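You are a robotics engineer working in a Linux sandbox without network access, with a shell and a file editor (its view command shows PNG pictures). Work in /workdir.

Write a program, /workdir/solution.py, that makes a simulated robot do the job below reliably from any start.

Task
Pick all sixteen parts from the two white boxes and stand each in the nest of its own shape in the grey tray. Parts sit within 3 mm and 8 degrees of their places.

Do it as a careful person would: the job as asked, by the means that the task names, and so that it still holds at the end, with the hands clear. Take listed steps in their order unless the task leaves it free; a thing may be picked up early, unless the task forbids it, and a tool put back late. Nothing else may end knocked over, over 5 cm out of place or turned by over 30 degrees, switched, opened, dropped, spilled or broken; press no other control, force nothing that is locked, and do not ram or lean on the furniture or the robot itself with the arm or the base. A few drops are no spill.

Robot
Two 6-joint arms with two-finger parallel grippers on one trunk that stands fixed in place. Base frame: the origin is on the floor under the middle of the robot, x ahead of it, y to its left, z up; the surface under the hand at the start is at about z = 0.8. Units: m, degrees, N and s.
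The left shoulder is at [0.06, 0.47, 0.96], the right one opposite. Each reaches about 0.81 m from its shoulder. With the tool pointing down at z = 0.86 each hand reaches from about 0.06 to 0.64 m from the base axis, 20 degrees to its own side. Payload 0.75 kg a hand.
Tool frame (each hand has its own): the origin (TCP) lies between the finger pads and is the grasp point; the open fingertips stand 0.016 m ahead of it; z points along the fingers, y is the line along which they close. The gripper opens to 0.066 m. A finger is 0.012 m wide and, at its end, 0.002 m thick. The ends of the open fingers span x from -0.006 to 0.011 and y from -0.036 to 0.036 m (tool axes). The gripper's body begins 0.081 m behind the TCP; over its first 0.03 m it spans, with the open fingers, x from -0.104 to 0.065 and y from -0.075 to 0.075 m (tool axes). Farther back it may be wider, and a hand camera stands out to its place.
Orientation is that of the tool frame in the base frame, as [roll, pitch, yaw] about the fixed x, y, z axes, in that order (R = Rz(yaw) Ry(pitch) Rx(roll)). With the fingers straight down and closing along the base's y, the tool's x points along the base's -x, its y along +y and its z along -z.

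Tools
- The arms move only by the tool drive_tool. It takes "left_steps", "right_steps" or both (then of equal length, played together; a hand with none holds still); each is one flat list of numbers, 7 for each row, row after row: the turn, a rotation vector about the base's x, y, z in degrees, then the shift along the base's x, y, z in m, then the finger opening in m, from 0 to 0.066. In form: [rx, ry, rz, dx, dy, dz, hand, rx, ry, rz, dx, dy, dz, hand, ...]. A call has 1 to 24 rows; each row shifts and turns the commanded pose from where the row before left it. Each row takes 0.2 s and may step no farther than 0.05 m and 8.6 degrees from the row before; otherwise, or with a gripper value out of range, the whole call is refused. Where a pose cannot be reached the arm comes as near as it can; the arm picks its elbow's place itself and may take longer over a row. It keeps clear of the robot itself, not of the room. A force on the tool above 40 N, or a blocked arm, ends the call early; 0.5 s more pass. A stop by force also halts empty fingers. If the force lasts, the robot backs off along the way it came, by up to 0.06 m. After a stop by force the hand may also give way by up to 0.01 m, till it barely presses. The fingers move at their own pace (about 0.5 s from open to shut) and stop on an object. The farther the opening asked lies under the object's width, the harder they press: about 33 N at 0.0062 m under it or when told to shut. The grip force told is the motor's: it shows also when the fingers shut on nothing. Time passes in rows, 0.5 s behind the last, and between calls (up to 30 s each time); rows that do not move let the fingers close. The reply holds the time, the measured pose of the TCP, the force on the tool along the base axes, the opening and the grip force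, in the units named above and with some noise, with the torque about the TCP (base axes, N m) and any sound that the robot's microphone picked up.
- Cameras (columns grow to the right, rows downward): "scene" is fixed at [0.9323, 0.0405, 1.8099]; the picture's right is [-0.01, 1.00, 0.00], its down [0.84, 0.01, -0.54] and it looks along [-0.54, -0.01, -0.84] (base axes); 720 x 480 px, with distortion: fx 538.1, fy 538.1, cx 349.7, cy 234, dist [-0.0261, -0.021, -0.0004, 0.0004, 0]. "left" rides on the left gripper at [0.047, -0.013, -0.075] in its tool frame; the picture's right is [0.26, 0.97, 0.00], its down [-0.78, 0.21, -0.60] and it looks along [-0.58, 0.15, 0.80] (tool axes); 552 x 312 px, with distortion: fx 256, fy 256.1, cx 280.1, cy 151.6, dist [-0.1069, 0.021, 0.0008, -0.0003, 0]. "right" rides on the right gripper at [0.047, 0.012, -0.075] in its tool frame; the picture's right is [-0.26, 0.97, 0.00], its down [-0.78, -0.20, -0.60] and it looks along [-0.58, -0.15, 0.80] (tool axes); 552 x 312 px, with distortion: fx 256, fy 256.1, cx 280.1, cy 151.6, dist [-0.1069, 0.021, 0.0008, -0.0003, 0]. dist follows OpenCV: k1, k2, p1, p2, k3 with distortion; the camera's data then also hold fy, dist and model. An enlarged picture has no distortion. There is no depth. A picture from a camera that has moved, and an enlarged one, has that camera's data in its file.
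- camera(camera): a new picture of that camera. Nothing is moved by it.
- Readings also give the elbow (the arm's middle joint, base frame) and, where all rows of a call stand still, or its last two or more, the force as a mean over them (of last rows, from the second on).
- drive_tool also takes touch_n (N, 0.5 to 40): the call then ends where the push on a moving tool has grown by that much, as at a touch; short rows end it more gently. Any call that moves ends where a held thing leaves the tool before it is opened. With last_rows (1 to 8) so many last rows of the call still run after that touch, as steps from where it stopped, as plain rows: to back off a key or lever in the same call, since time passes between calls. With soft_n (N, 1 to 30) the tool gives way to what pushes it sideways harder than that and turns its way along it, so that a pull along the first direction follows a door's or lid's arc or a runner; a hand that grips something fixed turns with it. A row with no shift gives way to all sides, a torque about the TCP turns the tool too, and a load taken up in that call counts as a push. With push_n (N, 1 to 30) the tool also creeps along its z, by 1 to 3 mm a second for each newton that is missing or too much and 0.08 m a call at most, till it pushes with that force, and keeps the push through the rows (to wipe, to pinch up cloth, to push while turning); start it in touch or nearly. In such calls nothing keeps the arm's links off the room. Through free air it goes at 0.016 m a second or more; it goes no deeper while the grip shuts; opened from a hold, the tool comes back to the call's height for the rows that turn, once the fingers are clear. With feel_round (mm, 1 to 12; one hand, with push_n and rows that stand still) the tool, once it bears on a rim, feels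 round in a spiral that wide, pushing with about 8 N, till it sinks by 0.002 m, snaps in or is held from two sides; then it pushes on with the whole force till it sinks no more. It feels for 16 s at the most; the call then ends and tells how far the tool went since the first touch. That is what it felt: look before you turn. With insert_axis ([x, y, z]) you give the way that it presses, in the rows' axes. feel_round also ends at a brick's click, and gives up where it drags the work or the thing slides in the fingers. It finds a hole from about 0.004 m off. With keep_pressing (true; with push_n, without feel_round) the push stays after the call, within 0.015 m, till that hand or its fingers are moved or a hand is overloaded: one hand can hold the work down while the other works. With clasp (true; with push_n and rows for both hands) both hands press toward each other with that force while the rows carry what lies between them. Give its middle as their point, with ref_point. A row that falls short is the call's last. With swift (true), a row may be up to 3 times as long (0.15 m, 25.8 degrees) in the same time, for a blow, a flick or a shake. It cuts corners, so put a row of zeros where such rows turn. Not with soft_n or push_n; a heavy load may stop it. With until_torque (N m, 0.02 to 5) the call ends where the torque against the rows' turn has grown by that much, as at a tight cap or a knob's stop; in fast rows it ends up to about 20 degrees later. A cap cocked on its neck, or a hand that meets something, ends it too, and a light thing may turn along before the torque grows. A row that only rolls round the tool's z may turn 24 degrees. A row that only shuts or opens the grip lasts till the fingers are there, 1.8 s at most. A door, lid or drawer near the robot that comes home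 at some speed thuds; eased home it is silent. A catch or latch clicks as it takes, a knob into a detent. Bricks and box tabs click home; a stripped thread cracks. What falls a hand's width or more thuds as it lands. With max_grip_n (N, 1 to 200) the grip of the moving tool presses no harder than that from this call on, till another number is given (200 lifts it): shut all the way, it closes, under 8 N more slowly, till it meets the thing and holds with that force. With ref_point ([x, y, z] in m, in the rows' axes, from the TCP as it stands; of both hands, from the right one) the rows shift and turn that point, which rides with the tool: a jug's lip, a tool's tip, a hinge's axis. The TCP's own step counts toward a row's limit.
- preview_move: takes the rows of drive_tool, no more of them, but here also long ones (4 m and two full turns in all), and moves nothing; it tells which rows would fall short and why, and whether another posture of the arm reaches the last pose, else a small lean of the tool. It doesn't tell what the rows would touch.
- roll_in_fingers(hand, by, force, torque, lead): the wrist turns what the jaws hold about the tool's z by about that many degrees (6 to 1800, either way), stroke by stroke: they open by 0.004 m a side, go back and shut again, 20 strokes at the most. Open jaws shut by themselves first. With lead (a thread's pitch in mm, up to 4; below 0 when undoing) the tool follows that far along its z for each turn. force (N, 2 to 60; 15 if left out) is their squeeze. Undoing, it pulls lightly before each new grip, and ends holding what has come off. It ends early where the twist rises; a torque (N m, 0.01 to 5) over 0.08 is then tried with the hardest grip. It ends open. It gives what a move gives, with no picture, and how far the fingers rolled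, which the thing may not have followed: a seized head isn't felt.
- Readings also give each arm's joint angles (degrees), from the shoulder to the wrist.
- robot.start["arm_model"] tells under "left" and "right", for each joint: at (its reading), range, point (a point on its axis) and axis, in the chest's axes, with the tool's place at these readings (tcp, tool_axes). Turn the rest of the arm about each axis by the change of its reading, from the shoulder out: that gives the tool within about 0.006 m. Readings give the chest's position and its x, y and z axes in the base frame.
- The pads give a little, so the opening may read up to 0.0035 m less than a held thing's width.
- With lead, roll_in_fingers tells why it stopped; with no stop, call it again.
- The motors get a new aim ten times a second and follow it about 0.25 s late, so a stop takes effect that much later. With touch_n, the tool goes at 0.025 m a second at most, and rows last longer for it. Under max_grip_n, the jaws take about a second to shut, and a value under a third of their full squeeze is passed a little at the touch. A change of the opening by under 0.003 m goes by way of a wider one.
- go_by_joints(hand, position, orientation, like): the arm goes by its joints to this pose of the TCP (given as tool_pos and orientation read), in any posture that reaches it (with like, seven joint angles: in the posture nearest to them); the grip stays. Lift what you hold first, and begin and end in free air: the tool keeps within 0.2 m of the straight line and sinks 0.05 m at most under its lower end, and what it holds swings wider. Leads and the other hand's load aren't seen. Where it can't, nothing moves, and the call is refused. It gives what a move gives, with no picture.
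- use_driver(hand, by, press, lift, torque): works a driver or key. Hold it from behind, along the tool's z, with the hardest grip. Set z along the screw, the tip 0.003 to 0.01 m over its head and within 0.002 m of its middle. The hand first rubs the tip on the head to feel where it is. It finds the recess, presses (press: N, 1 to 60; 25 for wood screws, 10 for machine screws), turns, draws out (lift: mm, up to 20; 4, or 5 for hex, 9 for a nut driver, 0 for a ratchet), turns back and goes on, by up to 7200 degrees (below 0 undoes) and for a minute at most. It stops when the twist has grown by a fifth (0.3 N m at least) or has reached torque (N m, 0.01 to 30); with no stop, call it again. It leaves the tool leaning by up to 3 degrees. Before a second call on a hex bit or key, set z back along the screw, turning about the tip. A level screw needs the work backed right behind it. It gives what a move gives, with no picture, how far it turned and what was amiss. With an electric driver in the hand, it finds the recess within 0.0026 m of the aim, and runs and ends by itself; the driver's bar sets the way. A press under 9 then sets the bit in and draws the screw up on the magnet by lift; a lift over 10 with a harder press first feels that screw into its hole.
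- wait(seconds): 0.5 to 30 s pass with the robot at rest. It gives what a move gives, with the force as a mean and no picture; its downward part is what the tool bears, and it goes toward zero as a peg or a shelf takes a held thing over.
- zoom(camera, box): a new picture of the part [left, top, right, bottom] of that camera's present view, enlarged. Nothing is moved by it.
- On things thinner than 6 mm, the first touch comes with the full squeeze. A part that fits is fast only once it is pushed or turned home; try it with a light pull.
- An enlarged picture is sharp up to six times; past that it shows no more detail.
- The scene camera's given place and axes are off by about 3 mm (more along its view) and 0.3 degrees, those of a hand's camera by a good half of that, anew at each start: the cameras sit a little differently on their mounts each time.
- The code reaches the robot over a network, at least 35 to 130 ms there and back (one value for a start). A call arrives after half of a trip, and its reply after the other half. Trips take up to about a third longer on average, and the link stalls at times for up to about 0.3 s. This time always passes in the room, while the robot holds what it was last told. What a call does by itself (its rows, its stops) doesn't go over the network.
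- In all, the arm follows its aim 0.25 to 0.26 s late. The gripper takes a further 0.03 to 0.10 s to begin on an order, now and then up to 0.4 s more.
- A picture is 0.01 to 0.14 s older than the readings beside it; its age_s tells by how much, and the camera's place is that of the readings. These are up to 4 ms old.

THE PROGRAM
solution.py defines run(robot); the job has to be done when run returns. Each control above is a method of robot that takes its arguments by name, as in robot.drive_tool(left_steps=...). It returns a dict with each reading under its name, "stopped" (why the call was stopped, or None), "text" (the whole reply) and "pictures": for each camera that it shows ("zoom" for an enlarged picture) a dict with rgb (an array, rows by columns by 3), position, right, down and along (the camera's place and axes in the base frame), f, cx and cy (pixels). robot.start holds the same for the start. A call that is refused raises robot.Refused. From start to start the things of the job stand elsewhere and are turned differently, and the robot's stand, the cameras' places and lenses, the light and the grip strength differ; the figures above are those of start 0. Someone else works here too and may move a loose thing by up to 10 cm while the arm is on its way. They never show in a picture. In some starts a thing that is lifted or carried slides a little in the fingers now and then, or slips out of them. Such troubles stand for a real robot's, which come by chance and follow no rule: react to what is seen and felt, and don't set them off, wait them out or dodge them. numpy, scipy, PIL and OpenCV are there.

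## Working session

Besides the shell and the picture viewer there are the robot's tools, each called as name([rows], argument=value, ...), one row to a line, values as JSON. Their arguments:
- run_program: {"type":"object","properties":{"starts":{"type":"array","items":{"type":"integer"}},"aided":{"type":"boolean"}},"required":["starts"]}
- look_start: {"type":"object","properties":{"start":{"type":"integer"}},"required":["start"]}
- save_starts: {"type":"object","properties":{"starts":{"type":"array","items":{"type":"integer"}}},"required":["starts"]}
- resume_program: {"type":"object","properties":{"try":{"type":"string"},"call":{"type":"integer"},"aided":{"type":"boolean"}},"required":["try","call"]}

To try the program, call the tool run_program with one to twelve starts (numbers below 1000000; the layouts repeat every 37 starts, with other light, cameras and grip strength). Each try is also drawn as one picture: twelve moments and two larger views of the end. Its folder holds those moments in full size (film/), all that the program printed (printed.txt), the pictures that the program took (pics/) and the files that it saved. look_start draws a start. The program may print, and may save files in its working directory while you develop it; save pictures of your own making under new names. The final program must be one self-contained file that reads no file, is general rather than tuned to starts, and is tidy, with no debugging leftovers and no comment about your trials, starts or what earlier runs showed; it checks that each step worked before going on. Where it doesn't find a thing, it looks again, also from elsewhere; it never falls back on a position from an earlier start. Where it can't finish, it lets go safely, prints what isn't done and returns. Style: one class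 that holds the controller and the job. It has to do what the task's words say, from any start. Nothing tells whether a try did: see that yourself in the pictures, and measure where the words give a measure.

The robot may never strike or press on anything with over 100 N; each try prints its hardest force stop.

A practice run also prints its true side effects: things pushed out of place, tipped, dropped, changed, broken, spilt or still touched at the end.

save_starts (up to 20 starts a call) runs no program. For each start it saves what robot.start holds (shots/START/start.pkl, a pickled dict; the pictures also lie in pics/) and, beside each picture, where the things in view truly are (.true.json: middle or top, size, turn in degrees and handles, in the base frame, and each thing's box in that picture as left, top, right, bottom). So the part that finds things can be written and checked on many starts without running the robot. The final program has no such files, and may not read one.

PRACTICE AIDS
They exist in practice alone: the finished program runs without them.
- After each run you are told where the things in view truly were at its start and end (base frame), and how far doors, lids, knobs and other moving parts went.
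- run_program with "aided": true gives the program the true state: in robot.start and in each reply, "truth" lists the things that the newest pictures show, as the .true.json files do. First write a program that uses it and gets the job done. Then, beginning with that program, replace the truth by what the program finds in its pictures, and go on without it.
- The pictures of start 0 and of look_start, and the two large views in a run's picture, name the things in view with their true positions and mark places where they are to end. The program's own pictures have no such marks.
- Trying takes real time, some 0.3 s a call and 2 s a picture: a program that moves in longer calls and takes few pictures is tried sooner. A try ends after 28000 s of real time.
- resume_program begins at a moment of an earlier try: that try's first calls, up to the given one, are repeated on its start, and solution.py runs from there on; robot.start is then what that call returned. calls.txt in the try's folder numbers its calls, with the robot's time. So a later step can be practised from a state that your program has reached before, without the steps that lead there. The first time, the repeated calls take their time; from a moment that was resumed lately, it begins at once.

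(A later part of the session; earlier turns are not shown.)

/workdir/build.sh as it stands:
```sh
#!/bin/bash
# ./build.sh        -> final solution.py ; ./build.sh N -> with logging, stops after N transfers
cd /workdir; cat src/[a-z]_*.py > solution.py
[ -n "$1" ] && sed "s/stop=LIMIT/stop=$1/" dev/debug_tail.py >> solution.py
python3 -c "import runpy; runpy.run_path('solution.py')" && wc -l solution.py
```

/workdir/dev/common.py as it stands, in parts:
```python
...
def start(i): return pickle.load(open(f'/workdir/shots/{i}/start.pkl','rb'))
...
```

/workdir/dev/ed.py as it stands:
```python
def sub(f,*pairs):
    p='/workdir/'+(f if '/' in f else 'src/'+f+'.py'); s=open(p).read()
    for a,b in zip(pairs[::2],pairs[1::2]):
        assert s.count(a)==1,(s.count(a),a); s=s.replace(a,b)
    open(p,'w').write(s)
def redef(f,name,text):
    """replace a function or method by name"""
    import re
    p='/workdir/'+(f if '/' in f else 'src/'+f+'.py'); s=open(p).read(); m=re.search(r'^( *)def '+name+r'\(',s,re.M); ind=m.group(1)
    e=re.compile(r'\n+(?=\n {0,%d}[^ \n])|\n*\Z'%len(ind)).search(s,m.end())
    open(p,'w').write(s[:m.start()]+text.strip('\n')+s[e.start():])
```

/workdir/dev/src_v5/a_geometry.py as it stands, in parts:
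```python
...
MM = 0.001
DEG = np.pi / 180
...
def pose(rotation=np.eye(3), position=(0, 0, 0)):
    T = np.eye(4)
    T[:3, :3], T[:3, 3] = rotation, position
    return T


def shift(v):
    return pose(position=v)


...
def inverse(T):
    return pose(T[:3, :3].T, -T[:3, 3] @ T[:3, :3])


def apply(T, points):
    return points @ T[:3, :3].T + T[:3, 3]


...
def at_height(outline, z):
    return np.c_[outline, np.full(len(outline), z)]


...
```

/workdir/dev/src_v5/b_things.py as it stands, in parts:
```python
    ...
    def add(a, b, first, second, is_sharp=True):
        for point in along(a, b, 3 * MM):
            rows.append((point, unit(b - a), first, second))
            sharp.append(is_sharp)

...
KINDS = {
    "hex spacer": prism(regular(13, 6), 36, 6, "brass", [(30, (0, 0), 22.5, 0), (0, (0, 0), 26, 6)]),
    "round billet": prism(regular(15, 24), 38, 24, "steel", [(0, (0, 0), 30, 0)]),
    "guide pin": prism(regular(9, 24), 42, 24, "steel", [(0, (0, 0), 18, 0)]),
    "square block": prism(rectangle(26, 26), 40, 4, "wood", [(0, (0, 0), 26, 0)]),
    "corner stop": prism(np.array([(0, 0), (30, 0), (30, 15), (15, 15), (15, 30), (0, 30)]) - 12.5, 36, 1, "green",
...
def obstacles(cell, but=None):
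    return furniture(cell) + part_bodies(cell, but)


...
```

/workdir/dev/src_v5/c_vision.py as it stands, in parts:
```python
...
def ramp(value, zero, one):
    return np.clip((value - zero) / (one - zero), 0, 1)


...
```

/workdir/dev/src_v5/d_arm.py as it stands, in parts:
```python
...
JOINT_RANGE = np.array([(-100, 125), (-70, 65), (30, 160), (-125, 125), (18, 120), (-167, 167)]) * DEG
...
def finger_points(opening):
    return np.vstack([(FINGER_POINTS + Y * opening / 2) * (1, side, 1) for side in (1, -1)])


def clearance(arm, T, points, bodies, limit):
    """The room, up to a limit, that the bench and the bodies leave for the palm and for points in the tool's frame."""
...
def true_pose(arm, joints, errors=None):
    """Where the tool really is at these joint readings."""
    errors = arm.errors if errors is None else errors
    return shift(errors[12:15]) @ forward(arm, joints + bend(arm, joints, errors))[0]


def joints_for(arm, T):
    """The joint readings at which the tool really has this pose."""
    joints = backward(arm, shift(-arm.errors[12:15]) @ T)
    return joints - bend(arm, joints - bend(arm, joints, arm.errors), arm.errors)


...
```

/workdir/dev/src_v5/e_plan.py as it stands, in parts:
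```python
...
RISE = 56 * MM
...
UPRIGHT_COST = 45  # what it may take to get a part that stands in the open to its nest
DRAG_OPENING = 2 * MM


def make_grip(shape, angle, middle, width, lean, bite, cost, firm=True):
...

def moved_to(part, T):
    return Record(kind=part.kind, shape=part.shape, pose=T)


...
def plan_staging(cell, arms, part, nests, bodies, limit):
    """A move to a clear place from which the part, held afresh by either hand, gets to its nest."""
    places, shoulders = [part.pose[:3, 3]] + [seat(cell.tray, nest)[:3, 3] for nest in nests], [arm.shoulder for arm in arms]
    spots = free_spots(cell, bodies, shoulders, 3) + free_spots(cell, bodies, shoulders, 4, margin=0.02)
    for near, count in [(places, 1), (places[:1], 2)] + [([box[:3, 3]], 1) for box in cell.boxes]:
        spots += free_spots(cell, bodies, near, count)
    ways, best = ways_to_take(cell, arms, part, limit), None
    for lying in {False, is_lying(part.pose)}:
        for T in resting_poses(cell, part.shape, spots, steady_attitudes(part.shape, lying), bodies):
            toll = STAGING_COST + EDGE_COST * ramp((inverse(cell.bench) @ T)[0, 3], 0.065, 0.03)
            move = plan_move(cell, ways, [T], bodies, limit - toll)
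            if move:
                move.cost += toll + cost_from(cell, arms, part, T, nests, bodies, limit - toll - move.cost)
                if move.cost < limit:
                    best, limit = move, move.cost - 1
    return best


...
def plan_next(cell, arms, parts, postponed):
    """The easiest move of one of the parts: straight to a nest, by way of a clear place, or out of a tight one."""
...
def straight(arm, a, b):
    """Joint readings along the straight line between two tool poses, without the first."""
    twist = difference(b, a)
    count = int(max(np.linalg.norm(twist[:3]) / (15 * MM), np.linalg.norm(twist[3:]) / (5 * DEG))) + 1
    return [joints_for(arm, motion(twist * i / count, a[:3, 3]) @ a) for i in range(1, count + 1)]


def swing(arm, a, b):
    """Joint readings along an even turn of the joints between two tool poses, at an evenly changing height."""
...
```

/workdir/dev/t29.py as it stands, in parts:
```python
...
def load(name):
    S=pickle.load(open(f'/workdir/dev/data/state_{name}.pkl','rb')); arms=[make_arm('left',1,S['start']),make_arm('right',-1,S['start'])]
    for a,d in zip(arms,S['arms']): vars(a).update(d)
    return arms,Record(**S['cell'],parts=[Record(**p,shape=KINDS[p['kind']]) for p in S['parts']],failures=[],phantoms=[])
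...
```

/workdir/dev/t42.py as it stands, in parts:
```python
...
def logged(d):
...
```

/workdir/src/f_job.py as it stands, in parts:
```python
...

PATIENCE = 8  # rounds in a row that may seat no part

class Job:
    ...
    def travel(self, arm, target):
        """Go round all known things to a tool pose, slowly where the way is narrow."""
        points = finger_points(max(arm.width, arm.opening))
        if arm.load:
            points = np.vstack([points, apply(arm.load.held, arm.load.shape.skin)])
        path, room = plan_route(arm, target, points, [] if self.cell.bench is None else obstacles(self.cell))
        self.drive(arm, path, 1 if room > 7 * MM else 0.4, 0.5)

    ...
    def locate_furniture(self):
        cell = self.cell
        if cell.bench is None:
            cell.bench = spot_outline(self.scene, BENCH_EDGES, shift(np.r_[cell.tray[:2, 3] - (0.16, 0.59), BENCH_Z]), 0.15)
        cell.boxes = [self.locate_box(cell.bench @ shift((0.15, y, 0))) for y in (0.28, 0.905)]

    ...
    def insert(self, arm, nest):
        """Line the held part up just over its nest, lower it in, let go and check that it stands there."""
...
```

View /workdir/view/a.png

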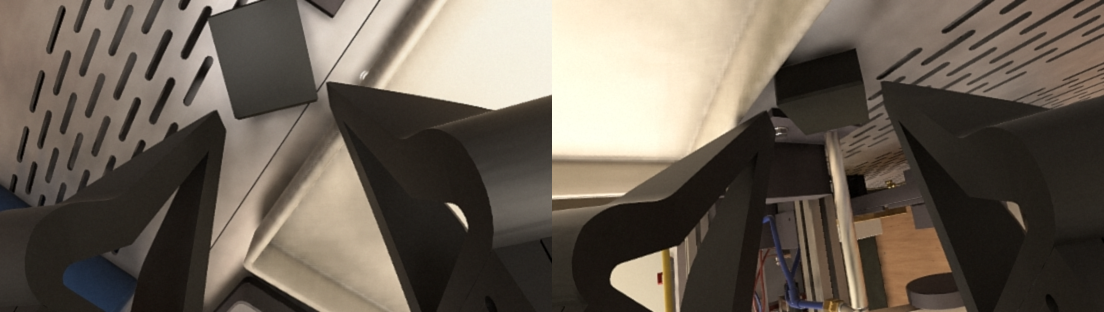

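```bash
cd /workdir && python - <<'E'
import sys,re; sys.path.insert(0,'dev')
from ed import *
redef('e_plan','plan_route','''
def plan_route(cell, arm, target):
    """A low route of joint readings to a tool pose, and the least room on it.

    It keeps the hand off all known things, and a carried part away from the bench's edge.
    """
    here, points = true_pose(arm, arm.joints), finger_points(max(arm.width, arm.opening))
    bodies = [] if cell.bench is None else obstacles(cell)
    if arm.load:
        points = np.vstack([points, apply(arm.load.held, arm.load.shape.skin)])
    detours = [(3 * up + np.linalg.norm(a) + np.linalg.norm(b), a + up * Z, b + up * Z)
               for up in (0, 14 * MM, 40 * MM, 90 * MM) for a in SIDESTEPS for b in SIDESTEPS]
    wanted = min(clearance(arm, T, points, bodies, 8 * MM) + 8 * MM for T in (here, target))
    best = (np.inf, None, 0)
    for length, out, back in sorted(detours, key=lambda detour: detour[0]):
        if length >= best[0]:
            break
        a, b = shift(out) @ here, shift(back) @ target
        path = straight(arm, here, a) + swing(arm, a, b) + straight(arm, b, target)
        tools = np.array([true_pose(arm, joints) for joints in path])
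        room = np.array([clearance(arm, tool, points, bodies, wanted) for tool in tools])
        beyond = np.maximum(JOINT_RANGE[:, 0] - path, path - JOINT_RANGE[:, 1]).max() - 6 * DEG
        cost = length + 1000 * np.square(wanted - room).sum() + 100 * np.maximum(-room, 0).sum() + 10 * max(beyond, 0)
        if arm.load:
            cost += 0.03 * edge_risk(cell, tools).sum()
        if cost < best[0]:
            best = cost, path, room.min()
    return best[1:]
''')
sub('e_plan','DRAG_OPENING = 2 * MM\n','''DRAG_OPENING = 2 * MM
SIDESTEPS = at_height(np.array([(0, 0), (-70, 0), (-50, 70), (-50, -50), (-140, 0), (70, 0)]) * MM, 0)  # at a route's ends
''','EDGE_COST * ramp((inverse(cell.bench) @ T)[0, 3], 0.065, 0.03)','EDGE_COST * edge_risk(cell, T)',
'''def moved_to(''','''def edge_risk(cell, poses):
    """How likely, from 0 to 1, a part that falls at these poses is to go over the bench's edge."""
    return ramp((inverse(cell.bench) @ poses)[..., 0, 3], 0.07, 0.03)


def moved_to(''')
sub('f_job','''        points = finger_points(max(arm.width, arm.opening))
        if arm.load:
            points = np.vstack([points, apply(arm.load.held, arm.load.shape.skin)])
        path, room = plan_route(arm, target, points, [] if self.cell.bench is None else obstacles(self.cell))
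''','''        path, room = plan_route(self.cell, arm, target)
''','PATIENCE = 8','PATIENCE = 12')
E
./build.sh 90; cat > dev/t48.py <<'E'
import sys,time; sys.path.insert(0,'/workdir/dev')
from t42 import *
for d in ['runs/020_start61','runs/030_start239']:
    j=logged(d); c=j.cell; j.zoom=lambda *a:None; j.locate_furniture()
    c.parts=[Record(**p,shape=KINDS[p['kind']]) for p in pickle.load(open(d+'/out.pkl','rb'))[2][0]]
    while len(c.parts)>2:
        m=plan_next(c,j.arms,c.parts,set()); a=m.arm; c.parts=[p for p in c.parts if p is not m.part]
        m.part.held=inverse(m.grip.pose); a.load=m.part; a.width=m.grip.width; a.opening=0; a.joints=joints_for(a,shift(Z*RISE)@m.start.pose@m.grip.pose); t=time.time()
        path,room=plan_route(c,a,shift(Z*RISE)@m.end.pose@m.grip.pose); x=np.array([(inverse(c.bench)@true_pose(a,q))[0,3] for q in path])/MM
        if x.min()<60: print(m.nest,x[::2],round(time.time()-t,1))
        a.load=None
        if m.nest is None: m.part.pose=m.end.pose; c.parts.append(m.part)
        else: c.filled.add(m.nest)
E
OMP_NUM_THREADS=1 python dev/t48.py
```

```text
1904 solution.py
None [215. 204. 187. 164. 135. 101.  61.  15.] 0.3
12 [ 26.  50.  75.  99. 123. 145. 167. 188. 208.] 0.2
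6 [ 34.  57.  80. 103. 126. 149. 172.] 0.0
9 [ 39.  67.  95. 106. 117. 126. 135. 142. 148. 153. 157. 159. 161. 161. 160. 160.] 0.3
4 [ 32.  60.  88.  93.  98. 101. 103. 103. 103. 102.] 0.7
8 [ 22.  41.  60.  78.  95. 111. 126. 139. 151. 161. 170. 177. 182. 185. 186. 186. 183. 178. 172. 163.] 1.0
11 [ 25.  41.  57.  74.  90. 106. 122. 138. 153. 168. 182. 196. 209. 222. 228.] 0.7
```

run_program(starts=[1000,1002,1003,1004,1005,1007,1008,1011,1013,1015,1018,1034], aided=false)

```text
start 1000: the program ran to its end; ended at 705 s after 480 calls; force stops 0; side effects: none; picture: runs/031_start1000/film.png
truly, at the start (base frame, m): grey nest tray middle [0.48, 0.012, 0.811], turned -84.0 degrees; hex spacer middle [0.534, -0.305, 0.822], turned -3.0 degrees; hex spacer middle [0.382, 0.478, 0.818], turned 42.0 degrees; hex spacer middle [0.335, 0.214, 0.818], turned 152.0 degrees; round billet middle [0.449, 0.303, 0.823], turned 26.0 degrees; round billet middle [0.458, 0.472, 0.819], turned 152.0 degrees; guide pin middle [0.407, 0.333, 0.825], turned -95.0 degrees; guide pin middle [0.475, 0.4, 0.825], turned 47.0 degrees; square block middle [0.551, -0.485, 0.82], turned 180.0 degrees; square block middle [0.702, -0.167, 0.82], turned -110.0 degrees; corner stop middle [0.39, 0.393, 0.822], turned 15.0 degrees; corner stop middle [0.4, -0.351, 0.822], turned 125.0 degrees; clamp wedge middle [0.532, 0.251, 0.822], turned 76.0 degrees; clamp wedge middle [0.388, -0.488, 0.818], turned -56.0 degrees; feed cam middle [0.51, -0.217, 0.822], turned 86.0 degrees; feed cam middle [0.617, -0.303, 0.822], turned 87.0 degrees
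truly, at the end (base frame, m): grey nest tray middle [0.48, 0.012, 0.811], turned -84.0 degrees; hex spacer middle [0.426, -0.022, 0.826], turned -24.0 degrees; hex spacer middle [0.468, 0.124, 0.826], turned 5.0 degrees; hex spacer middle [0.536, 0.017, 0.826], turned 66.0 degrees; round billet middle [0.411, 0.145, 0.827], turned 12.0 degrees; round billet middle [0.48, 0.012, 0.827], turned 94.0 degrees; guide pin middle [0.475, 0.067, 0.829], turned -106.0 degrees; guide pin middle [0.432, -0.077, 0.829], turned -32.0 degrees; square block middle [0.491, -0.1, 0.828], turned -174.0 degrees; square block middle [0.485, -0.043, 0.828], turned -174.0 degrees; corner stop middle [0.539, -0.041, 0.826], turned -174.0 degrees; corner stop middle [0.441, -0.135, 0.826], turned -84.0 degrees; clamp wedge middle [0.414, 0.09, 0.826], turned 96.0 degrees; clamp wedge middle [0.531, 0.072, 0.826], turned -174.0 degrees; feed cam middle [0.546, -0.098, 0.826], turned -174.0 degrees; feed cam middle [0.529, 0.129, 0.826], turned -84.0 degrees
Looking again, because the round billet is not where it was seen.
All sixteen parts stand in their nests.

start 1002: the program ran to its end; ended at 858 s after 630 calls; force stops 0; side effects: none; picture: runs/031_start1002/film.png
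truly, at the start (base frame, m): grey nest tray middle [0.475, -0.001, 0.811], turned -89.0 degrees; hex spacer middle [0.51, -0.216, 0.822], turned 64.0 degrees; hex spacer middle [0.406, 0.247, 0.822], turned 153.0 degrees; hex spacer middle [0.508, 0.278, 0.822], turned -126.0 degrees; round billet middle [0.408, 0.493, 0.819], turned 166.0 degrees; round billet middle [0.472, 0.459, 0.819], turned -3.0 degrees; guide pin middle [0.534, 0.39, 0.825], turned -57.0 degrees; guide pin middle [0.326, 0.402, 0.821], turned -31.0 degrees; square block middle [0.639, -0.179, 0.82], turned -156.0 degrees; square block middle [0.409, -0.287, 0.824], turned -161.0 degrees; corner stop middle [0.53, 0.496, 0.818], turned 102.0 degrees; corner stop middle [0.455, -0.342, 0.822], turned -99.0 degrees; clamp wedge middle [0.339, 0.162, 0.818], turned -51.0 degrees; clamp wedge middle [0.388, -0.488, 0.818], turned -81.0 degrees; feed cam middle [0.724, -0.234, 0.818], turned -14.0 degrees; feed cam middle [0.697, -0.17, 0.818], turned -72.0 degrees
truly, at the end (base frame, m): grey nest tray middle [0.475, -0.001, 0.811], turned -89.0 degrees; hex spacer middle [0.531, 0.001, 0.826], turned 2.0 degrees; hex spacer middle [0.419, -0.03, 0.826], turned -149.0 degrees; hex spacer middle [0.472, 0.112, 0.826], turned -178.0 degrees; round billet middle [0.415, 0.138, 0.827], turned -180.0 degrees; round billet middle [0.474, 0.0, 0.827], turned 23.0 degrees; guide pin middle [0.474, 0.055, 0.829], turned -97.0 degrees; guide pin middle [0.421, -0.086, 0.829], turned -101.0 degrees; square block middle [0.476, -0.056, 0.828], turned -89.0 degrees; square block middle [0.477, -0.113, 0.828], turned -178.0 degrees; corner stop middle [0.529, -0.057, 0.826], turned -178.0 degrees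; corner stop middle [0.424, -0.144, 0.826], turned -88.0 degrees; clamp wedge middle [0.415, 0.082, 0.826], turned 92.0 degrees; clamp wedge middle [0.529, 0.055, 0.826], turned -178.0 degrees; feed cam middle [0.532, 0.113, 0.826], turned -89.0 degrees; feed cam middle [0.534, -0.116, 0.826], turned -177.0 degrees
Looking again, because the round billet is not in the fingers.
Looking again, because the round billet is not where it was seen.
Looking again, because the feed cam is not where it was seen.
All sixteen parts stand in their nests.

start 1003: the program ran to its end; ended at 764 s after 521 calls; force stops 0; side effects: none; picture: runs/031_start1003/film.png
truly, at the start (base frame, m): grey nest tray middle [0.433, -0.059, 0.811], turned -93.0 degrees; hex spacer middle [0.276, -0.25, 0.818], turned 176.0 degrees; hex spacer middle [0.359, 0.267, 0.822], turned 112.0 degrees; hex spacer middle [0.452, 0.299, 0.822], turned -42.0 degrees; round billet middle [0.339, 0.34, 0.823], turned 131.0 degrees; round billet middle [0.276, 0.26, 0.819], turned 102.0 degrees; guide pin middle [0.298, 0.158, 0.821], turned -160.0 degrees; guide pin middle [0.526, 0.328, 0.821], turned -54.0 degrees; square block middle [0.538, -0.487, 0.82], turned 159.0 degrees; square block middle [0.436, -0.513, 0.82], turned -26.0 degrees; corner stop middle [0.311, 0.455, 0.818], turned -58.0 degrees; corner stop middle [0.66, -0.225, 0.818], turned -75.0 degrees; clamp wedge middle [0.293, 0.025, 0.818], turned 46.0 degrees; clamp wedge middle [0.418, -0.352, 0.822], turned -57.0 degrees; feed cam middle [0.304, -0.516, 0.818], turned 103.0 degrees; feed cam middle [0.487, -0.329, 0.822], turned -94.0 degrees
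truly, at the end (base frame, m): grey nest tray middle [0.433, -0.059, 0.811], turned -93.0 degrees; hex spacer middle [0.376, -0.084, 0.826], turned -92.0 degrees; hex spacer middle [0.489, -0.061, 0.826], turned 118.0 degrees; hex spacer middle [0.438, 0.053, 0.826], turned -62.0 degrees; round billet middle [0.383, 0.084, 0.827], turned 112.0 degrees; round billet middle [0.433, -0.058, 0.827], turned 55.0 degrees; guide pin middle [0.436, -0.004, 0.829], turned -98.0 degrees; guide pin middle [0.372, -0.14, 0.829], turned -52.0 degrees; square block middle [0.431, -0.114, 0.828], turned -3.0 degrees; square block middle [0.427, -0.171, 0.828], turned -2.0 degrees; corner stop middle [0.483, -0.12, 0.826], turned 177.0 degrees; corner stop middle [0.372, -0.198, 0.826], turned -93.0 degrees; clamp wedge middle [0.38, 0.028, 0.826], turned 88.0 degrees; clamp wedge middle [0.492, -0.006, 0.826], turned 177.0 degrees; feed cam middle [0.483, -0.178, 0.826], turned 177.0 degrees; feed cam middle [0.499, 0.051, 0.826], turned -90.0 degrees
Looking again, because the clamp wedge is not where it was seen.
All sixteen parts stand in their nests.

start 1004: the program ran to its end; ended at 1026 s after 641 calls; force stops 0; side effects: none; picture: runs/031_start1004/film.png
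truly, at the start (base frame, m): grey nest tray middle [0.508, -0.074, 0.811], turned -88.0 degrees; hex spacer middle [0.584, -0.416, 0.822], turned -94.0 degrees; hex spacer middle [0.373, 0.2, 0.818], turned -47.0 degrees; hex spacer middle [0.599, 0.303, 0.822], turned 21.0 degrees; round billet middle [0.374, 0.08, 0.819], turned -136.0 degrees; round billet middle [0.584, 0.375, 0.819], turned 111.0 degrees; guide pin middle [0.556, 0.308, 0.825], turned 149.0 degrees; guide pin middle [0.462, 0.266, 0.825], turned -147.0 degrees; square block middle [0.536, -0.471, 0.824], turned 151.0 degrees; square block middle [0.681, -0.382, 0.813], turned 57.0 degrees; corner stop middle [0.482, 0.397, 0.818], turned -95.0 degrees; corner stop middle [0.445, -0.469, 0.822], turned 176.0 degrees; clamp wedge middle [0.402, 0.38, 0.818], turned 128.0 degrees; clamp wedge middle [0.492, -0.345, 0.822], turned -120.0 degrees; feed cam middle [0.442, -0.573, 0.818], turned 38.0 degrees; feed cam middle [0.375, -0.46, 0.818], turned 67.0 degrees
truly, at the end (base frame, m): grey nest tray middle [0.508, -0.074, 0.811], turned -88.0 degrees; hex spacer middle [0.453, -0.104, 0.826], turned 32.0 degrees; hex spacer middle [0.504, 0.039, 0.826], turned -59.0 degrees; hex spacer middle [0.564, -0.072, 0.826], turned 62.0 degrees; round billet middle [0.508, -0.073, 0.827], turned -137.0 degrees; round billet middle [0.447, 0.064, 0.827], turned 80.0 degrees; guide pin middle [0.455, -0.16, 0.829], turned -62.0 degrees; guide pin middle [0.506, -0.018, 0.829], turned 157.0 degrees; square block middle [0.511, -0.186, 0.828], turned -178.0 degrees; square block middle [0.51, -0.129, 0.828], turned -87.0 degrees; corner stop middle [0.564, -0.13, 0.826], turned -178.0 degrees;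 corner stop middle [0.458, -0.219, 0.826], turned -88.0 degrees; clamp wedge middle [0.448, 0.008, 0.826], turned 91.0 degrees; clamp wedge middle [0.561, -0.018, 0.826], turned -178.0 degrees; feed cam middle [0.567, -0.189, 0.826], turned -178.0 degrees; feed cam middle [0.564, 0.04, 0.826], turned -88.0 degrees
Looking again, because the hex spacer is not where it was seen.
Looking again, because the right arm was stopped (stopped in row 8 (right hand): the held thing left the tool; the commanded pose is now the measured one).
Looking again, because the right arm was stopped (stopped in row 8 (right hand): the held thing left the tool; the commanded pose is now the measured one).
Looking again, because the left arm was stopped (stopped in row 7 (left hand): the held thing left the tool; the commanded pose is now the measured one).
All sixteen parts stand in their nests.

start 1005: the program ran to its end; ended at 1565 s after 928 calls; force stops 0; side effects: none; picture: runs/031_start1005/film.png
truly, at the start (base frame, m): grey nest tray middle [0.436, -0.084, 0.811], turned -85.0 degrees; hex spacer middle [0.445, -0.593, 0.818], turned -66.0 degrees; hex spacer middle [0.447, 0.376, 0.818], turned 161.0 degrees; hex spacer middle [0.388, 0.213, 0.822], turned -55.0 degrees; round billet middle [0.286, -0.119, 0.819], turned -16.0 degrees; round billet middle [0.272, 0.197, 0.819], turned 146.0 degrees; guide pin middle [0.477, 0.171, 0.825], turned 136.0 degrees; guide pin middle [0.501, 0.133, 0.825], turned 36.0 degrees; square block middle [0.431, -0.338, 0.824], turned 156.0 degrees; square block middle [0.315, -0.591, 0.82], turned 110.0 degrees; corner stop middle [0.385, 0.287, 0.822], turned -73.0 degrees; corner stop middle [0.345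, -0.469, 0.822], turned 176.0 degrees; clamp wedge middle [0.44, 0.237, 0.822], turned 119.0 degrees; clamp wedge middle [0.288, -0.26, 0.818], turned 1.0 degrees; feed cam middle [0.416, -0.527, 0.818], turned 70.0 degrees; feed cam middle [0.439, -0.397, 0.822], turned -25.0 degrees
truly, at the end (base frame, m): grey nest tray middle [0.436, -0.084, 0.811], turned -85.0 degrees; hex spacer middle [0.382, -0.117, 0.826], turned -26.0 degrees; hex spacer middle [0.427, 0.028, 0.826], turned 125.0 degrees; hex spacer middle [0.491, -0.08, 0.826], turned 4.0 degrees; round billet middle [0.437, -0.084, 0.827], turned -25.0 degrees; round billet middle [0.369, 0.051, 0.827], turned 118.0 degrees; guide pin middle [0.432, -0.029, 0.829], turned 114.0 degrees; guide pin middle [0.386, -0.173, 0.829], turned 41.0 degrees; square block middle [0.44, -0.141, 0.828], turned -175.0 degrees; square block middle [0.445, -0.196, 0.828], turned -176.0 degrees; corner stop middle [0.394, -0.231, 0.826], turned -85.0 degrees; corner stop middle [0.493, -0.139, 0.826], turned -175.0 degrees; clamp wedge middle [0.372, -0.004, 0.826], turned 94.0 degrees; clamp wedge middle [0.488, -0.024, 0.826], turned -175.0 degrees; feed cam middle [0.488, 0.032, 0.826], turned -87.0 degrees; feed cam middle [0.5, -0.196, 0.826], turned -175.0 degrees
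Looking again, because the right arm was stopped (stopped in row 10 (right hand): the held thing left the tool; the commanded pose is now the measured one).
Looking again, because the pusher head is not where it was seen.
Looking again, because the pusher head is not where it was seen.
Looking again, because the pusher head is not where it was seen.
Looking again, because the pusher head is not where it was seen.
Looking again, because the pusher head is not where it was seen.
Looking again, because the pusher head is not where it was seen.
Looking again, because the pusher head is not where it was seen.
Looking again, because the pusher head is not where it was seen.
Looking again, because the pusher head is not where it was seen.
Looking again, because the pusher head is not where it was seen.
Looking again, because the pusher head is not where it was seen.
Looking again, because the pusher head is not where it was seen.
Looking again, because the pusher head is not where it was seen.
Not done: no part in the nest for pusher head

start 1007: the program ran to its end; ended at 710 s after 507 calls; force stops 0; side effects: none; picture: runs/031_start1007/film.png
truly, at the start (base frame, m): grey nest tray middle [0.425, 0.031, 0.811], turned 87.0 degrees; hex spacer middle [0.351, -0.298, 0.822], turned 18.0 degrees; hex spacer middle [0.348, 0.249, 0.822], turned 84.0 degrees; hex spacer middle [0.391, 0.311, 0.822], turned -7.0 degrees; round billet middle [0.438, 0.317, 0.823], turned 163.0 degrees; round billet middle [0.363, 0.522, 0.819], turned -176.0 degrees; guide pin middle [0.464, 0.238, 0.825], turned -74.0 degrees; guide pin middle [0.281, 0.183, 0.821], turned 54.0 degrees; square block middle [0.33, -0.366, 0.824], turned 0.0 degrees; square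 block middle [0.279, -0.309, 0.82], turned 59.0 degrees; corner stop middle [0.279, 0.354, 0.818], turned -6.0 degrees; corner stop middle [0.495, -0.467, 0.818], turned -63.0 degrees; clamp wedge middle [0.392, 0.465, 0.818], turned 0.0 degrees; clamp wedge middle [0.35, -0.471, 0.818], turned -30.0 degrees; feed cam middle [0.296, 0.005, 0.818], turned 3.0 degrees; feed cam middle [0.419, -0.375, 0.822], turned 21.0 degrees
truly, at the end (base frame, m): grey nest tray middle [0.425, 0.031, 0.811], turned 87.0 degrees; hex spacer middle [0.42, -0.081, 0.826], turned 58.0 degrees; hex spacer middle [0.483, 0.056, 0.826], turned 87.0 degrees; hex spacer middle [0.369, 0.034, 0.826], turned -63.0 degrees; round billet middle [0.425, 0.031, 0.827], turned 144.0 degrees; round billet middle [0.475, -0.112, 0.827], turned 31.0 degrees; guide pin middle [0.423, -0.025, 0.829], turned -46.0 degrees; guide pin middle [0.485, 0.112, 0.829], turned 68.0 degrees; square block middle [0.427, 0.087, 0.828], turned -93.0 degrees; square block middle [0.431, 0.142, 0.828], turned -93.0 degrees; corner stop middle [0.374, 0.092, 0.826], turned -3.0 degrees; corner stop middle [0.485, 0.171, 0.826], turned 88.0 degrees; clamp wedge middle [0.479, -0.055, 0.826], turned -92.0 degrees; clamp wedge middle [0.366, -0.021, 0.826], turned -3.0 degrees; feed cam middle [0.358, -0.078, 0.826], turned 87.0 degrees; feed cam middle [0.374, 0.149, 0.826], turned -3.0 degrees
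All sixteen parts stand in their nests.

start 1008: the program ran to its end; ended at 683 s after 498 calls; force stops 0; side effects: none; picture: runs/031_start1008/film.png
truly, at the start (base frame, m): grey nest tray middle [0.476, 0.054, 0.811], turned 94.0 degrees; hex spacer middle [0.376, -0.438, 0.818], turned 71.0 degrees; hex spacer middle [0.44, 0.435, 0.822], turned -179.0 degrees; hex spacer middle [0.507, 0.339, 0.822], turned -177.0 degrees; round billet middle [0.34, 0.447, 0.819], turned 98.0 degrees; round billet middle [0.329, 0.233, 0.819], turned -11.0 degrees; guide pin middle [0.324, 0.395, 0.821], turned -125.0 degrees; guide pin middle [0.326, 0.323, 0.821], turned -145.0 degrees; square block middle [0.466, -0.163, 0.824], turned 137.0 degrees; square block middle [0.66, -0.142, 0.82], turned -175.0 degrees; corner stop middle [0.46, 0.55, 0.818], turned 67.0 degrees; corner stop middle [0.523, -0.181, 0.822], turned -87.0 degrees; clamp wedge middle [0.334, -0.02, 0.818], turned -126.0 degrees; clamp wedge middle [0.335, -0.294, 0.818], turned -28.0 degrees; feed cam middle [0.522, -0.23, 0.822], turned 134.0 degrees; feed cam middle [0.474, -0.422, 0.818], turned 92.0 degrees
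truly, at the end (base frame, m): grey nest tray middle [0.476, 0.054, 0.811], turned 94.0 degrees; hex spacer middle [0.483, -0.057, 0.826], turned 124.0 degrees; hex spacer middle [0.419, 0.051, 0.826], turned 124.0 degrees; hex spacer middle [0.53, 0.085, 0.826], turned 154.0 degrees; round billet middle [0.541, -0.082, 0.827], turned 43.0 degrees; round billet middle [0.476, 0.054, 0.827], turned -13.0 degrees; guide pin middle [0.479, -0.002, 0.829], turned -173.0 degrees; guide pin middle [0.526, 0.141, 0.829], turned -150.0 degrees; square block middle [0.468, 0.166, 0.828], turned -86.0 degrees; square block middle [0.472, 0.111, 0.828], turned -86.0 degrees; corner stop middle [0.52, 0.2, 0.826], turned 94.0 degrees; corner stop middle [0.418, 0.109, 0.826], turned 4.0 degrees; clamp wedge middle [0.423, -0.004, 0.826], turned 4.0 degrees; clamp wedge middle [0.538, -0.026, 0.826], turned -86.0 degrees; feed cam middle [0.411, 0.167, 0.826], turned 4.0 degrees; feed cam middle [0.423, -0.061, 0.826], turned 94.0 degrees
All sixteen parts stand in their nests.

start 1011: the program ran to its end; ended at 717 s after 508 calls; force stops 0; side effects: none; picture: runs/031_start1011/film.png
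truly, at the start (base frame, m): grey nest tray middle [0.431, 0.132, 0.811], turned 90.0 degrees; hex spacer middle [0.279, -0.199, 0.818], turned -173.0 degrees; hex spacer middle [0.341, 0.417, 0.822], turned 112.0 degrees; hex spacer middle [0.274, 0.381, 0.818], turned 148.0 degrees; round billet middle [0.371, 0.499, 0.823], turned 105.0 degrees; round billet middle [0.307, 0.588, 0.819], turned -76.0 degrees; guide pin middle [0.453, 0.365, 0.825], turned 74.0 degrees; guide pin middle [0.485, 0.516, 0.825], turned -56.0 degrees; square block middle [0.541, -0.295, 0.82], turned 89.0 degrees; square block middle [0.299, -0.347, 0.82], turned 9.0 degrees; corner stop middle [0.366, 0.599, 0.818], turned -29.0 degrees; corner stop middle [0.326, -0.398, 0.818], turned -90.0 degrees; clamp wedge middle [0.376, 0.35, 0.822], turned -124.0 degrees; clamp wedge middle [0.415, -0.27, 0.822], turned -13.0 degrees; feed cam middle [0.483, -0.143, 0.822], turned 59.0 degrees; feed cam middle [0.632, -0.096, 0.818], turned 27.0 degrees
truly, at the end (base frame, m): grey nest tray middle [0.431, 0.132, 0.811], turned 90.0 degrees; hex spacer middle [0.43, 0.02, 0.826], turned -120.0 degrees; hex spacer middle [0.488, 0.159, 0.826], turned 90.0 degrees; hex spacer middle [0.375, 0.131, 0.826], turned 119.0 degrees; round billet middle [0.486, -0.008, 0.827], turned -11.0 degrees; round billet middle [0.431, 0.131, 0.827], turned -145.0 degrees; guide pin middle [0.488, 0.215, 0.829], turned 63.0 degrees; guide pin middle [0.43, 0.076, 0.829], turned -103.0 degrees; square block middle [0.432, 0.188, 0.828], turned 90.0 degrees; square block middle [0.432, 0.243, 0.828], turned 90.0 degrees; corner stop middle [0.378, 0.19, 0.826], turned 0.0 degrees; corner stop middle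 [0.485, 0.273, 0.826], turned 89.0 degrees; clamp wedge middle [0.375, 0.076, 0.826], turned 0.0 degrees; clamp wedge middle [0.488, 0.048, 0.826], turned -90.0 degrees; feed cam middle [0.37, 0.02, 0.826], turned 90.0 degrees; feed cam middle [0.375, 0.248, 0.826], turned 0.0 degrees
Looking again, because the square block is not where it was seen.
All sixteen parts stand in their nests.

start 1013: the program ran to its end; ended at 676 s after 483 calls; force stops 0; side effects: none; picture: runs/031_start1013/film.png
truly, at the start (base frame, m): grey nest tray middle [0.41, -0.04, 0.811], turned -90.0 degrees; hex spacer middle [0.292, -0.328, 0.818], turned -37.0 degrees; hex spacer middle [0.279, 0.282, 0.818], turned -77.0 degrees; hex spacer middle [0.28, -0.009, 0.818], turned 169.0 degrees; round billet middle [0.496, 0.201, 0.823], turned -146.0 degrees; round billet middle [0.492, 0.453, 0.819], turned 45.0 degrees; guide pin middle [0.475, 0.3, 0.825], turned 68.0 degrees; guide pin middle [0.52, 0.118, 0.821], turned 178.0 degrees; square block middle [0.307, -0.521, 0.82], turned 144.0 degrees; square block middle [0.458, -0.379, 0.824], turned -172.0 degrees; corner stop middle [0.412, 0.235, 0.822], turned 32.0 degrees; corner stop middle [0.405, -0.344, 0.822], turned -68.0 degrees; clamp wedge middle [0.282, 0.414, 0.818], turned 129.0 degrees; clamp wedge middle [0.62, -0.213, 0.818], turned -120.0 degrees; feed cam middle [0.337, -0.327, 0.822], turned 97.0 degrees; feed cam middle [0.461, -0.519, 0.818], turned 150.0 degrees
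truly, at the end (base frame, m): grey nest tray middle [0.41, -0.04, 0.811], turned -90.0 degrees; hex spacer middle [0.466, -0.041, 0.826], turned -60.0 degrees; hex spacer middle [0.41, 0.071, 0.826], turned -120.0 degrees; hex spacer middle [0.354, -0.069, 0.826], turned 150.0 degrees; round billet middle [0.411, -0.041, 0.827], turned -177.0 degrees; round billet middle [0.355, 0.1, 0.827], turned 1.0 degrees; guide pin middle [0.41, 0.017, 0.829], turned 29.0 degrees; guide pin middle [0.354, -0.124, 0.829], turned 141.0 degrees; square block middle [0.41, -0.152, 0.828], turned -180.0 degrees; square block middle [0.409, -0.097, 0.828], turned -180.0 degrees; corner stop middle [0.463, -0.099, 0.826], turned -180.0 degrees; corner stop middle [0.357, -0.183, 0.826], turned -90.0 degrees; clamp wedge middle [0.353, 0.043, 0.826], turned 90.0 degrees; clamp wedge middle [0.466, 0.016, 0.826], turned -180.0 degrees; feed cam middle [0.471, 0.073, 0.826], turned -90.0 degrees; feed cam middle [0.466, -0.157, 0.826], turned -180.0 degrees
Looking again, because the hex spacer is not where it was seen.
All sixteen parts stand in their nests.

start 1015: the program ran to its end; ended at 655 s after 475 calls; force stops 0; side effects: none; picture: runs/031_start1015/film.png
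truly, at the start (base frame, m): grey nest tray middle [0.412, -0.051, 0.811], turned -90.0 degrees; hex spacer middle [0.28, -0.194, 0.818], turned -158.0 degrees; hex spacer middle [0.439, 0.341, 0.822], turned -22.0 degrees; hex spacer middle [0.457, 0.224, 0.822], turned -13.0 degrees; round billet middle [0.286, 0.058, 0.819], turned -105.0 degrees; round billet middle [0.473, 0.422, 0.819], turned -17.0 degrees; guide pin middle [0.288, 0.287, 0.821], turned 13.0 degrees; guide pin middle [0.281, 0.199, 0.821], turned -172.0 degrees; square block middle [0.557, -0.321, 0.813], turned -104.0 degrees; square block middle [0.292, -0.105, 0.82], turned -104.0 degrees; corner stop middle [0.37, 0.411, 0.818], turned 13.0 degrees; corner stop middle [0.58, -0.235, 0.818], turned 100.0 degrees; clamp wedge middle [0.285, 0.12, 0.818], turned -144.0 degrees; clamp wedge middle [0.279, -0.283, 0.818], turned 168.0 degrees; feed cam middle [0.432, -0.327, 0.822], turned 103.0 degrees; feed cam middle [0.328, -0.491, 0.818], turned 7.0 degrees
truly, at the end (base frame, m): grey nest tray middle [0.412, -0.051, 0.811], turned -90.0 degrees; hex spacer middle [0.355, -0.08, 0.826], turned -150.0 degrees; hex spacer middle [0.468, -0.052, 0.826], turned 0.0 degrees; hex spacer middle [0.413, 0.06, 0.826], turned -60.0 degrees; round billet middle [0.356, 0.088, 0.827], turned -90.0 degrees; round billet middle [0.413, -0.052, 0.827], turned -66.0 degrees; guide pin middle [0.356, -0.136, 0.829], turned -39.0 degrees; guide pin middle [0.411, 0.004, 0.829], turned -170.0 degrees; square block middle [0.411, -0.108, 0.828], turned 0.0 degrees; square block middle [0.411, -0.164, 0.828], turned -90.0 degrees; corner stop middle [0.359, -0.193, 0.826], turned -90.0 degrees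; corner stop middle [0.465, -0.109, 0.826], turned -180.0 degrees; clamp wedge middle [0.355, 0.032, 0.826], turned 90.0 degrees; clamp wedge middle [0.469, 0.004, 0.826], turned 180.0 degrees; feed cam middle [0.468, -0.168, 0.826], turned -180.0 degrees; feed cam middle [0.473, 0.06, 0.826], turned -91.0 degrees
Looking again, because the feed cam is not where it was seen.
All sixteen parts stand in their nests.

start 1018: the program ran to its end; ended at 673 s after 512 calls; force stops 0; side effects: none; picture: runs/031_start1018/film.png
truly, at the start (base frame, m): grey nest tray middle [0.453, 0.077, 0.811], turned -91.0 degrees; hex spacer middle [0.335, -0.163, 0.818], turned -46.0 degrees; hex spacer middle [0.518, 0.421, 0.822], turned 97.0 degrees; hex spacer middle [0.473, 0.373, 0.822], turned 34.0 degrees; round billet middle [0.42, 0.526, 0.819], turned 129.0 degrees; round billet middle [0.409, 0.289, 0.823], turned 19.0 degrees; guide pin middle [0.323, 0.421, 0.821], turned -28.0 degrees; guide pin middle [0.339, 0.327, 0.821], turned -94.0 degrees; square block middle [0.601, -0.254, 0.824], turned 35.0 degrees; square block middle [0.529, -0.3, 0.824], turned -107.0 degrees; corner stop middle [0.508, 0.565, 0.818], turned 5.0 degrees; corner stop middle [0.375, -0.435, 0.818], turned 38.0 degrees; clamp wedge middle [0.548, 0.372, 0.822], turned -20.0 degrees; clamp wedge middle [0.434, -0.427, 0.818], turned 80.0 degrees; feed cam middle [0.546, -0.225, 0.822], turned -84.0 degrees; feed cam middle [0.395, -0.249, 0.822], turned 128.0 degrees
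truly, at the end (base frame, m): grey nest tray middle [0.453, 0.077, 0.811], turned -91.0 degrees; hex spacer middle [0.509, 0.076, 0.826], turned -1.0 degrees; hex spacer middle [0.456, 0.189, 0.826], turned 58.0 degrees; hex spacer middle [0.397, 0.051, 0.826], turned 29.0 degrees; round billet middle [0.4, 0.22, 0.827], turned 88.0 degrees; round billet middle [0.454, 0.077, 0.827], turned 64.0 degrees; guide pin middle [0.455, 0.133, 0.829], turned -65.0 degrees; guide pin middle [0.395, -0.005, 0.829], turned -152.0 degrees; square block middle [0.451, 0.021, 0.828], turned 89.0 degrees; square block middle [0.451, -0.035, 0.828], turned -1.0 degrees; corner stop middle [0.506, 0.017, 0.826], turned 179.0 degrees; corner stop middle [0.396, -0.064, 0.826], turned -91.0 degrees; clamp wedge middle [0.399, 0.161, 0.826], turned 89.0 degrees; clamp wedge middle [0.51, 0.13, 0.826], turned 179.0 degrees; feed cam middle [0.516, 0.188, 0.826], turned -89.0 degrees; feed cam middle [0.506, -0.04, 0.826], turned 179.0 degrees
Looking again, because the feed cam is not where it was seen.
All sixteen parts stand in their nests.

start 1034: the program ran to its end; ended at 880 s after 573 calls; force stops 0; side effects: none; picture: runs/031_start1034/film.png
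truly, at the start (base frame, m): grey nest tray middle [0.474, -0.088, 0.811], turned -93.0 degrees; hex spacer middle [0.614, -0.431, 0.824], turned 103.0 degrees; hex spacer middle [0.459, 0.237, 0.822], turned 101.0 degrees; hex spacer middle [0.341, 0.28, 0.818], turned 0.0 degrees; round billet middle [0.513, 0.139, 0.823], turned 119.0 degrees; round billet middle [0.446, 0.167, 0.823], turned 109.0 degrees; guide pin middle [0.43, 0.372, 0.821], turned 94.0 degrees; guide pin middle [0.416, 0.295, 0.825], turned -151.0 degrees; square block middle [0.536, -0.44, 0.824], turned 64.0 degrees; square block middle [0.472, -0.402, 0.824], turned -164.0 degrees; corner stop middle [0.374, 0.17, 0.822], turned 165.0 degrees; corner stop middle [0.405, -0.447, 0.822], turned 66.0 degrees; clamp wedge middle [0.332, 0.043, 0.818], turned 28.0 degrees; clamp wedge middle [0.335, -0.173, 0.818], turned 27.0 degrees; feed cam middle [0.355, -0.556, 0.818], turned -88.0 degrees; feed cam middle [0.535, -0.547, 0.818], turned 161.0 degrees
truly, at the end (base frame, m): grey nest tray middle [0.474, -0.088, 0.811], turned -93.0 degrees; hex spacer middle [0.531, -0.091, 0.826], turned -122.0 degrees; hex spacer middle [0.48, 0.023, 0.826], turned 57.0 degrees; hex spacer middle [0.417, -0.114, 0.826], turned -92.0 degrees; round billet middle [0.474, -0.088, 0.827], turned 167.0 degrees; round billet middle [0.425, 0.054, 0.827], turned 34.0 degrees; guide pin middle [0.478, -0.032, 0.829], turned 61.0 degrees; guide pin middle [0.415, -0.169, 0.829], turned -98.0 degrees; square block middle [0.471, -0.144, 0.828], turned 86.0 degrees; square block middle [0.47, -0.2, 0.828], turned -92.0 degrees; corner stop middle [0.415, -0.228, 0.826], turned -92.0 degrees; corner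 stop middle [0.525, -0.149, 0.826], turned 178.0 degrees; clamp wedge middle [0.533, -0.036, 0.826], turned 178.0 degrees; clamp wedge middle [0.421, -0.002, 0.826], turned 87.0 degrees; feed cam middle [0.539, 0.021, 0.826], turned -93.0 degrees; feed cam middle [0.525, -0.207, 0.826], turned 178.0 degrees
Looking again, because the square block is not where it was seen.
All sixteen parts stand in their nests.
```

```bash
cd /workdir && ls runs | tail -15 && dev/S 031_start1005 | cut -c1-220 | tail -70
```

```text
030_start248
030_start279
030_start280
031_start1000
031_start1002
031_start1003
031_start1004
031_start1005
031_start1007
031_start1008
031_start1011
031_start1013
031_start1015
031_start1018
031_start1034
[19 SURVEY filled 0 round 278,-123 t0 s94; feed 415,-533 t0 s93; clamp 281,-265 t0 s92; squar 424,-343 t0 s92; feed 430,-406 
[47 MOVE right round billet [ 278.3 -123.4] nest 8 w 30 cost 0 0 lean [0, 0]
[69 MOVE right hex spacer [ 439.8 -597. ] nest 2 w 22 cost 0 0 lean [0, 0]
[93 MOVE left round billet [262. 192.7] nest 5 w 30 cost 0 0 lean [0, 0]
[112 MOVE right corner stop [ 341.5 -471.9] nest 12 w 30 cost 0 0 lean [0, 0]
[133 MOVE right square block [ 308.7 -596. ] nest 6 w 26 cost 0 0 lean [0, 0]
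[151 MOVE right square block [ 424. -342.5] nest 7 w 26 cost 0 0 lean [0, 0]
[169 MOVE left hex spacer [436.9 371.9] nest 10 w 22 cost 0 0 lean [7, 7]
[194 MOVE left clamp wedge [430.6 232.6] nest 4 w 26 cost 0 0 lean [7, 7]
[226 MOVE right feed cam [ 430.3 -405.5] nest 11 w 25 cost 2 0 lean [0, 0]
[251 MOVE left guide pin [467.7 167.1] nest 9 w 18 cost 0 2 lean [15, 15]
[270 MOVE right clamp wedge [ 280.6 -265. ] nest 14 w 26 cost 2 4 lean [15, 15]
[290 MOVE left hex spacer [378.5 208.8] nest None w 22 cost 0 0 lean [0, 0]
[307 MOVE right hex spacer [321.1 94.7] nest 13 w 22 cost 3 0 lean [15, 15]
[320 FAIL drive the right arm was stopped 10 the held thing left the tool
[339 SURVEY filled 11 hex s 313,86 t90 s104; feed 415,-533 t0 s92; corne 372,286 t0 s89; guide 492,130 t0 s78; pushe 629,-367
[339 MOVE left guide pin [491.7 129.9] nest None w 18 cost 2 2 lean [15, 15]
[354 MOVE right guide pin [324.8 -86.2] nest 1 w 18 cost 0 0 lean [0, 0]
[373 MOVE left corner stop [372.3 285.7] nest None w 30 cost 0 0 lean [0, 0]
[389 MOVE right corner stop [291.7 -6. ] nest 0 w 30 cost 0 0 lean [0, 0]
[408 MOVE right feed cam [ 414.7 -533.1] nest 15 w 25 cost 28 8 lean [30, 30]
[440 MOVE right hex spacer [312.7 86.1] nest 13 w 26 cost 35 11 lean [53, 38]
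[462 MOVE right pusher head [ 629. -367.1] nest None w 0 cost 7 1 lean [38, 38]
[467 FAIL see_part the pusher head is not where it was seen 0
[486 SURVEY filled 15 pushe 522,-592 t0 s72 MISSING []
[486 MOVE right pusher head [ 521.5 -591.7] nest 3 w 16 cost 8 0 lean [0, 0]
[489 FAIL see_part the pusher head is not where it was seen 0
[508 SURVEY filled 15 pushe 629,-367 t0 s79 MISSING []
[508 MOVE right pusher head [ 629. -367.] nest None w 0 cost 10 1 lean [38, 38]
[513 FAIL see_part the pusher head is not where it was seen 0
[532 SURVEY filled 15 pushe 545,-581 t0 s65 MISSING []
[532 MOVE right pusher head [ 545.1 -580.9] nest None w 0 cost 2 0 lean [24, 24]
[534 FAIL see_part the pusher head is not where it was seen 0
[552 SURVEY filled 15 pushe 526,-587 t0 s75 MISSING []
[552 MOVE right pusher head [ 526.2 -586.7] nest 3 w 36 cost 8 4 lean [30, 30]
[555 FAIL see_part the pusher head is not where it was seen 0
[574 SURVEY filled 15 pushe 629,-367 t0 s80 MISSING []
[574 MOVE right pusher head [ 629. -367.] nest None w 0 cost 12 1 lean [38, 38]
[585 FAIL see_part the pusher head is not where it was seen 0
[603 SURVEY filled 15 pushe 544,-582 t0 s67 MISSING []
[652 MOVE left pusher head [468.8 345. ] nest 3 w 16 cost 1 2 lean [15, 15]
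[655 FAIL see_part the pusher head is not where it was seen 0
[673 SURVEY filled 15 pushe 527,-37 t69 s59 MISSING []
[673 MOVE right pusher head [527.3 -37. ] nest None w 44 cost 103 17 lean [21, 45]
[676 FAIL see_part the pusher head is not where it was seen 36
[695 SURVEY filled 15 pushe 542,-571 t0 s69 MISSING []
[744 MOVE right pusher head [ 535.9 -429. ] nest 3 w 16 cost 12 6 lean [38, 38]
[746 FAIL see_part the pusher head is not where it was seen 42
[764 SURVEY filled 15 pushe 526,-587 t0 s75 MISSING []
[764 MOVE right pusher head [ 526.3 -586.7] nest 3 w 36 cost 9 4 lean [30, 30]
[766 FAIL see_part the pusher head is not where it was seen 0
[784 SURVEY filled 15 MISSING ['pusher head']
[833 MOVE right pusher head [ 537.1 -430.4] nest 3 w 16 cost 12 4 lean [30, 30]
[835 FAIL see_part the pusher head is not where it was seen 51
[853 SURVEY filled 15 pushe 544,-582 t0 s66 MISSING []
[853 MOVE right pusher head [ 543.8 -582.2] nest None w 0 cost 3 0 lean [28, 28]
[855 FAIL see_part the pusher head is not where it was seen 0
[873 SURVEY filled 15 MISSING ['pusher head']
[922 MOVE left pusher head [416.3 107.1] nest 3 w 16 cost 6 2 lean [15, 15]
[925 FAIL see_part the pusher head is not where it was seen 0
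```

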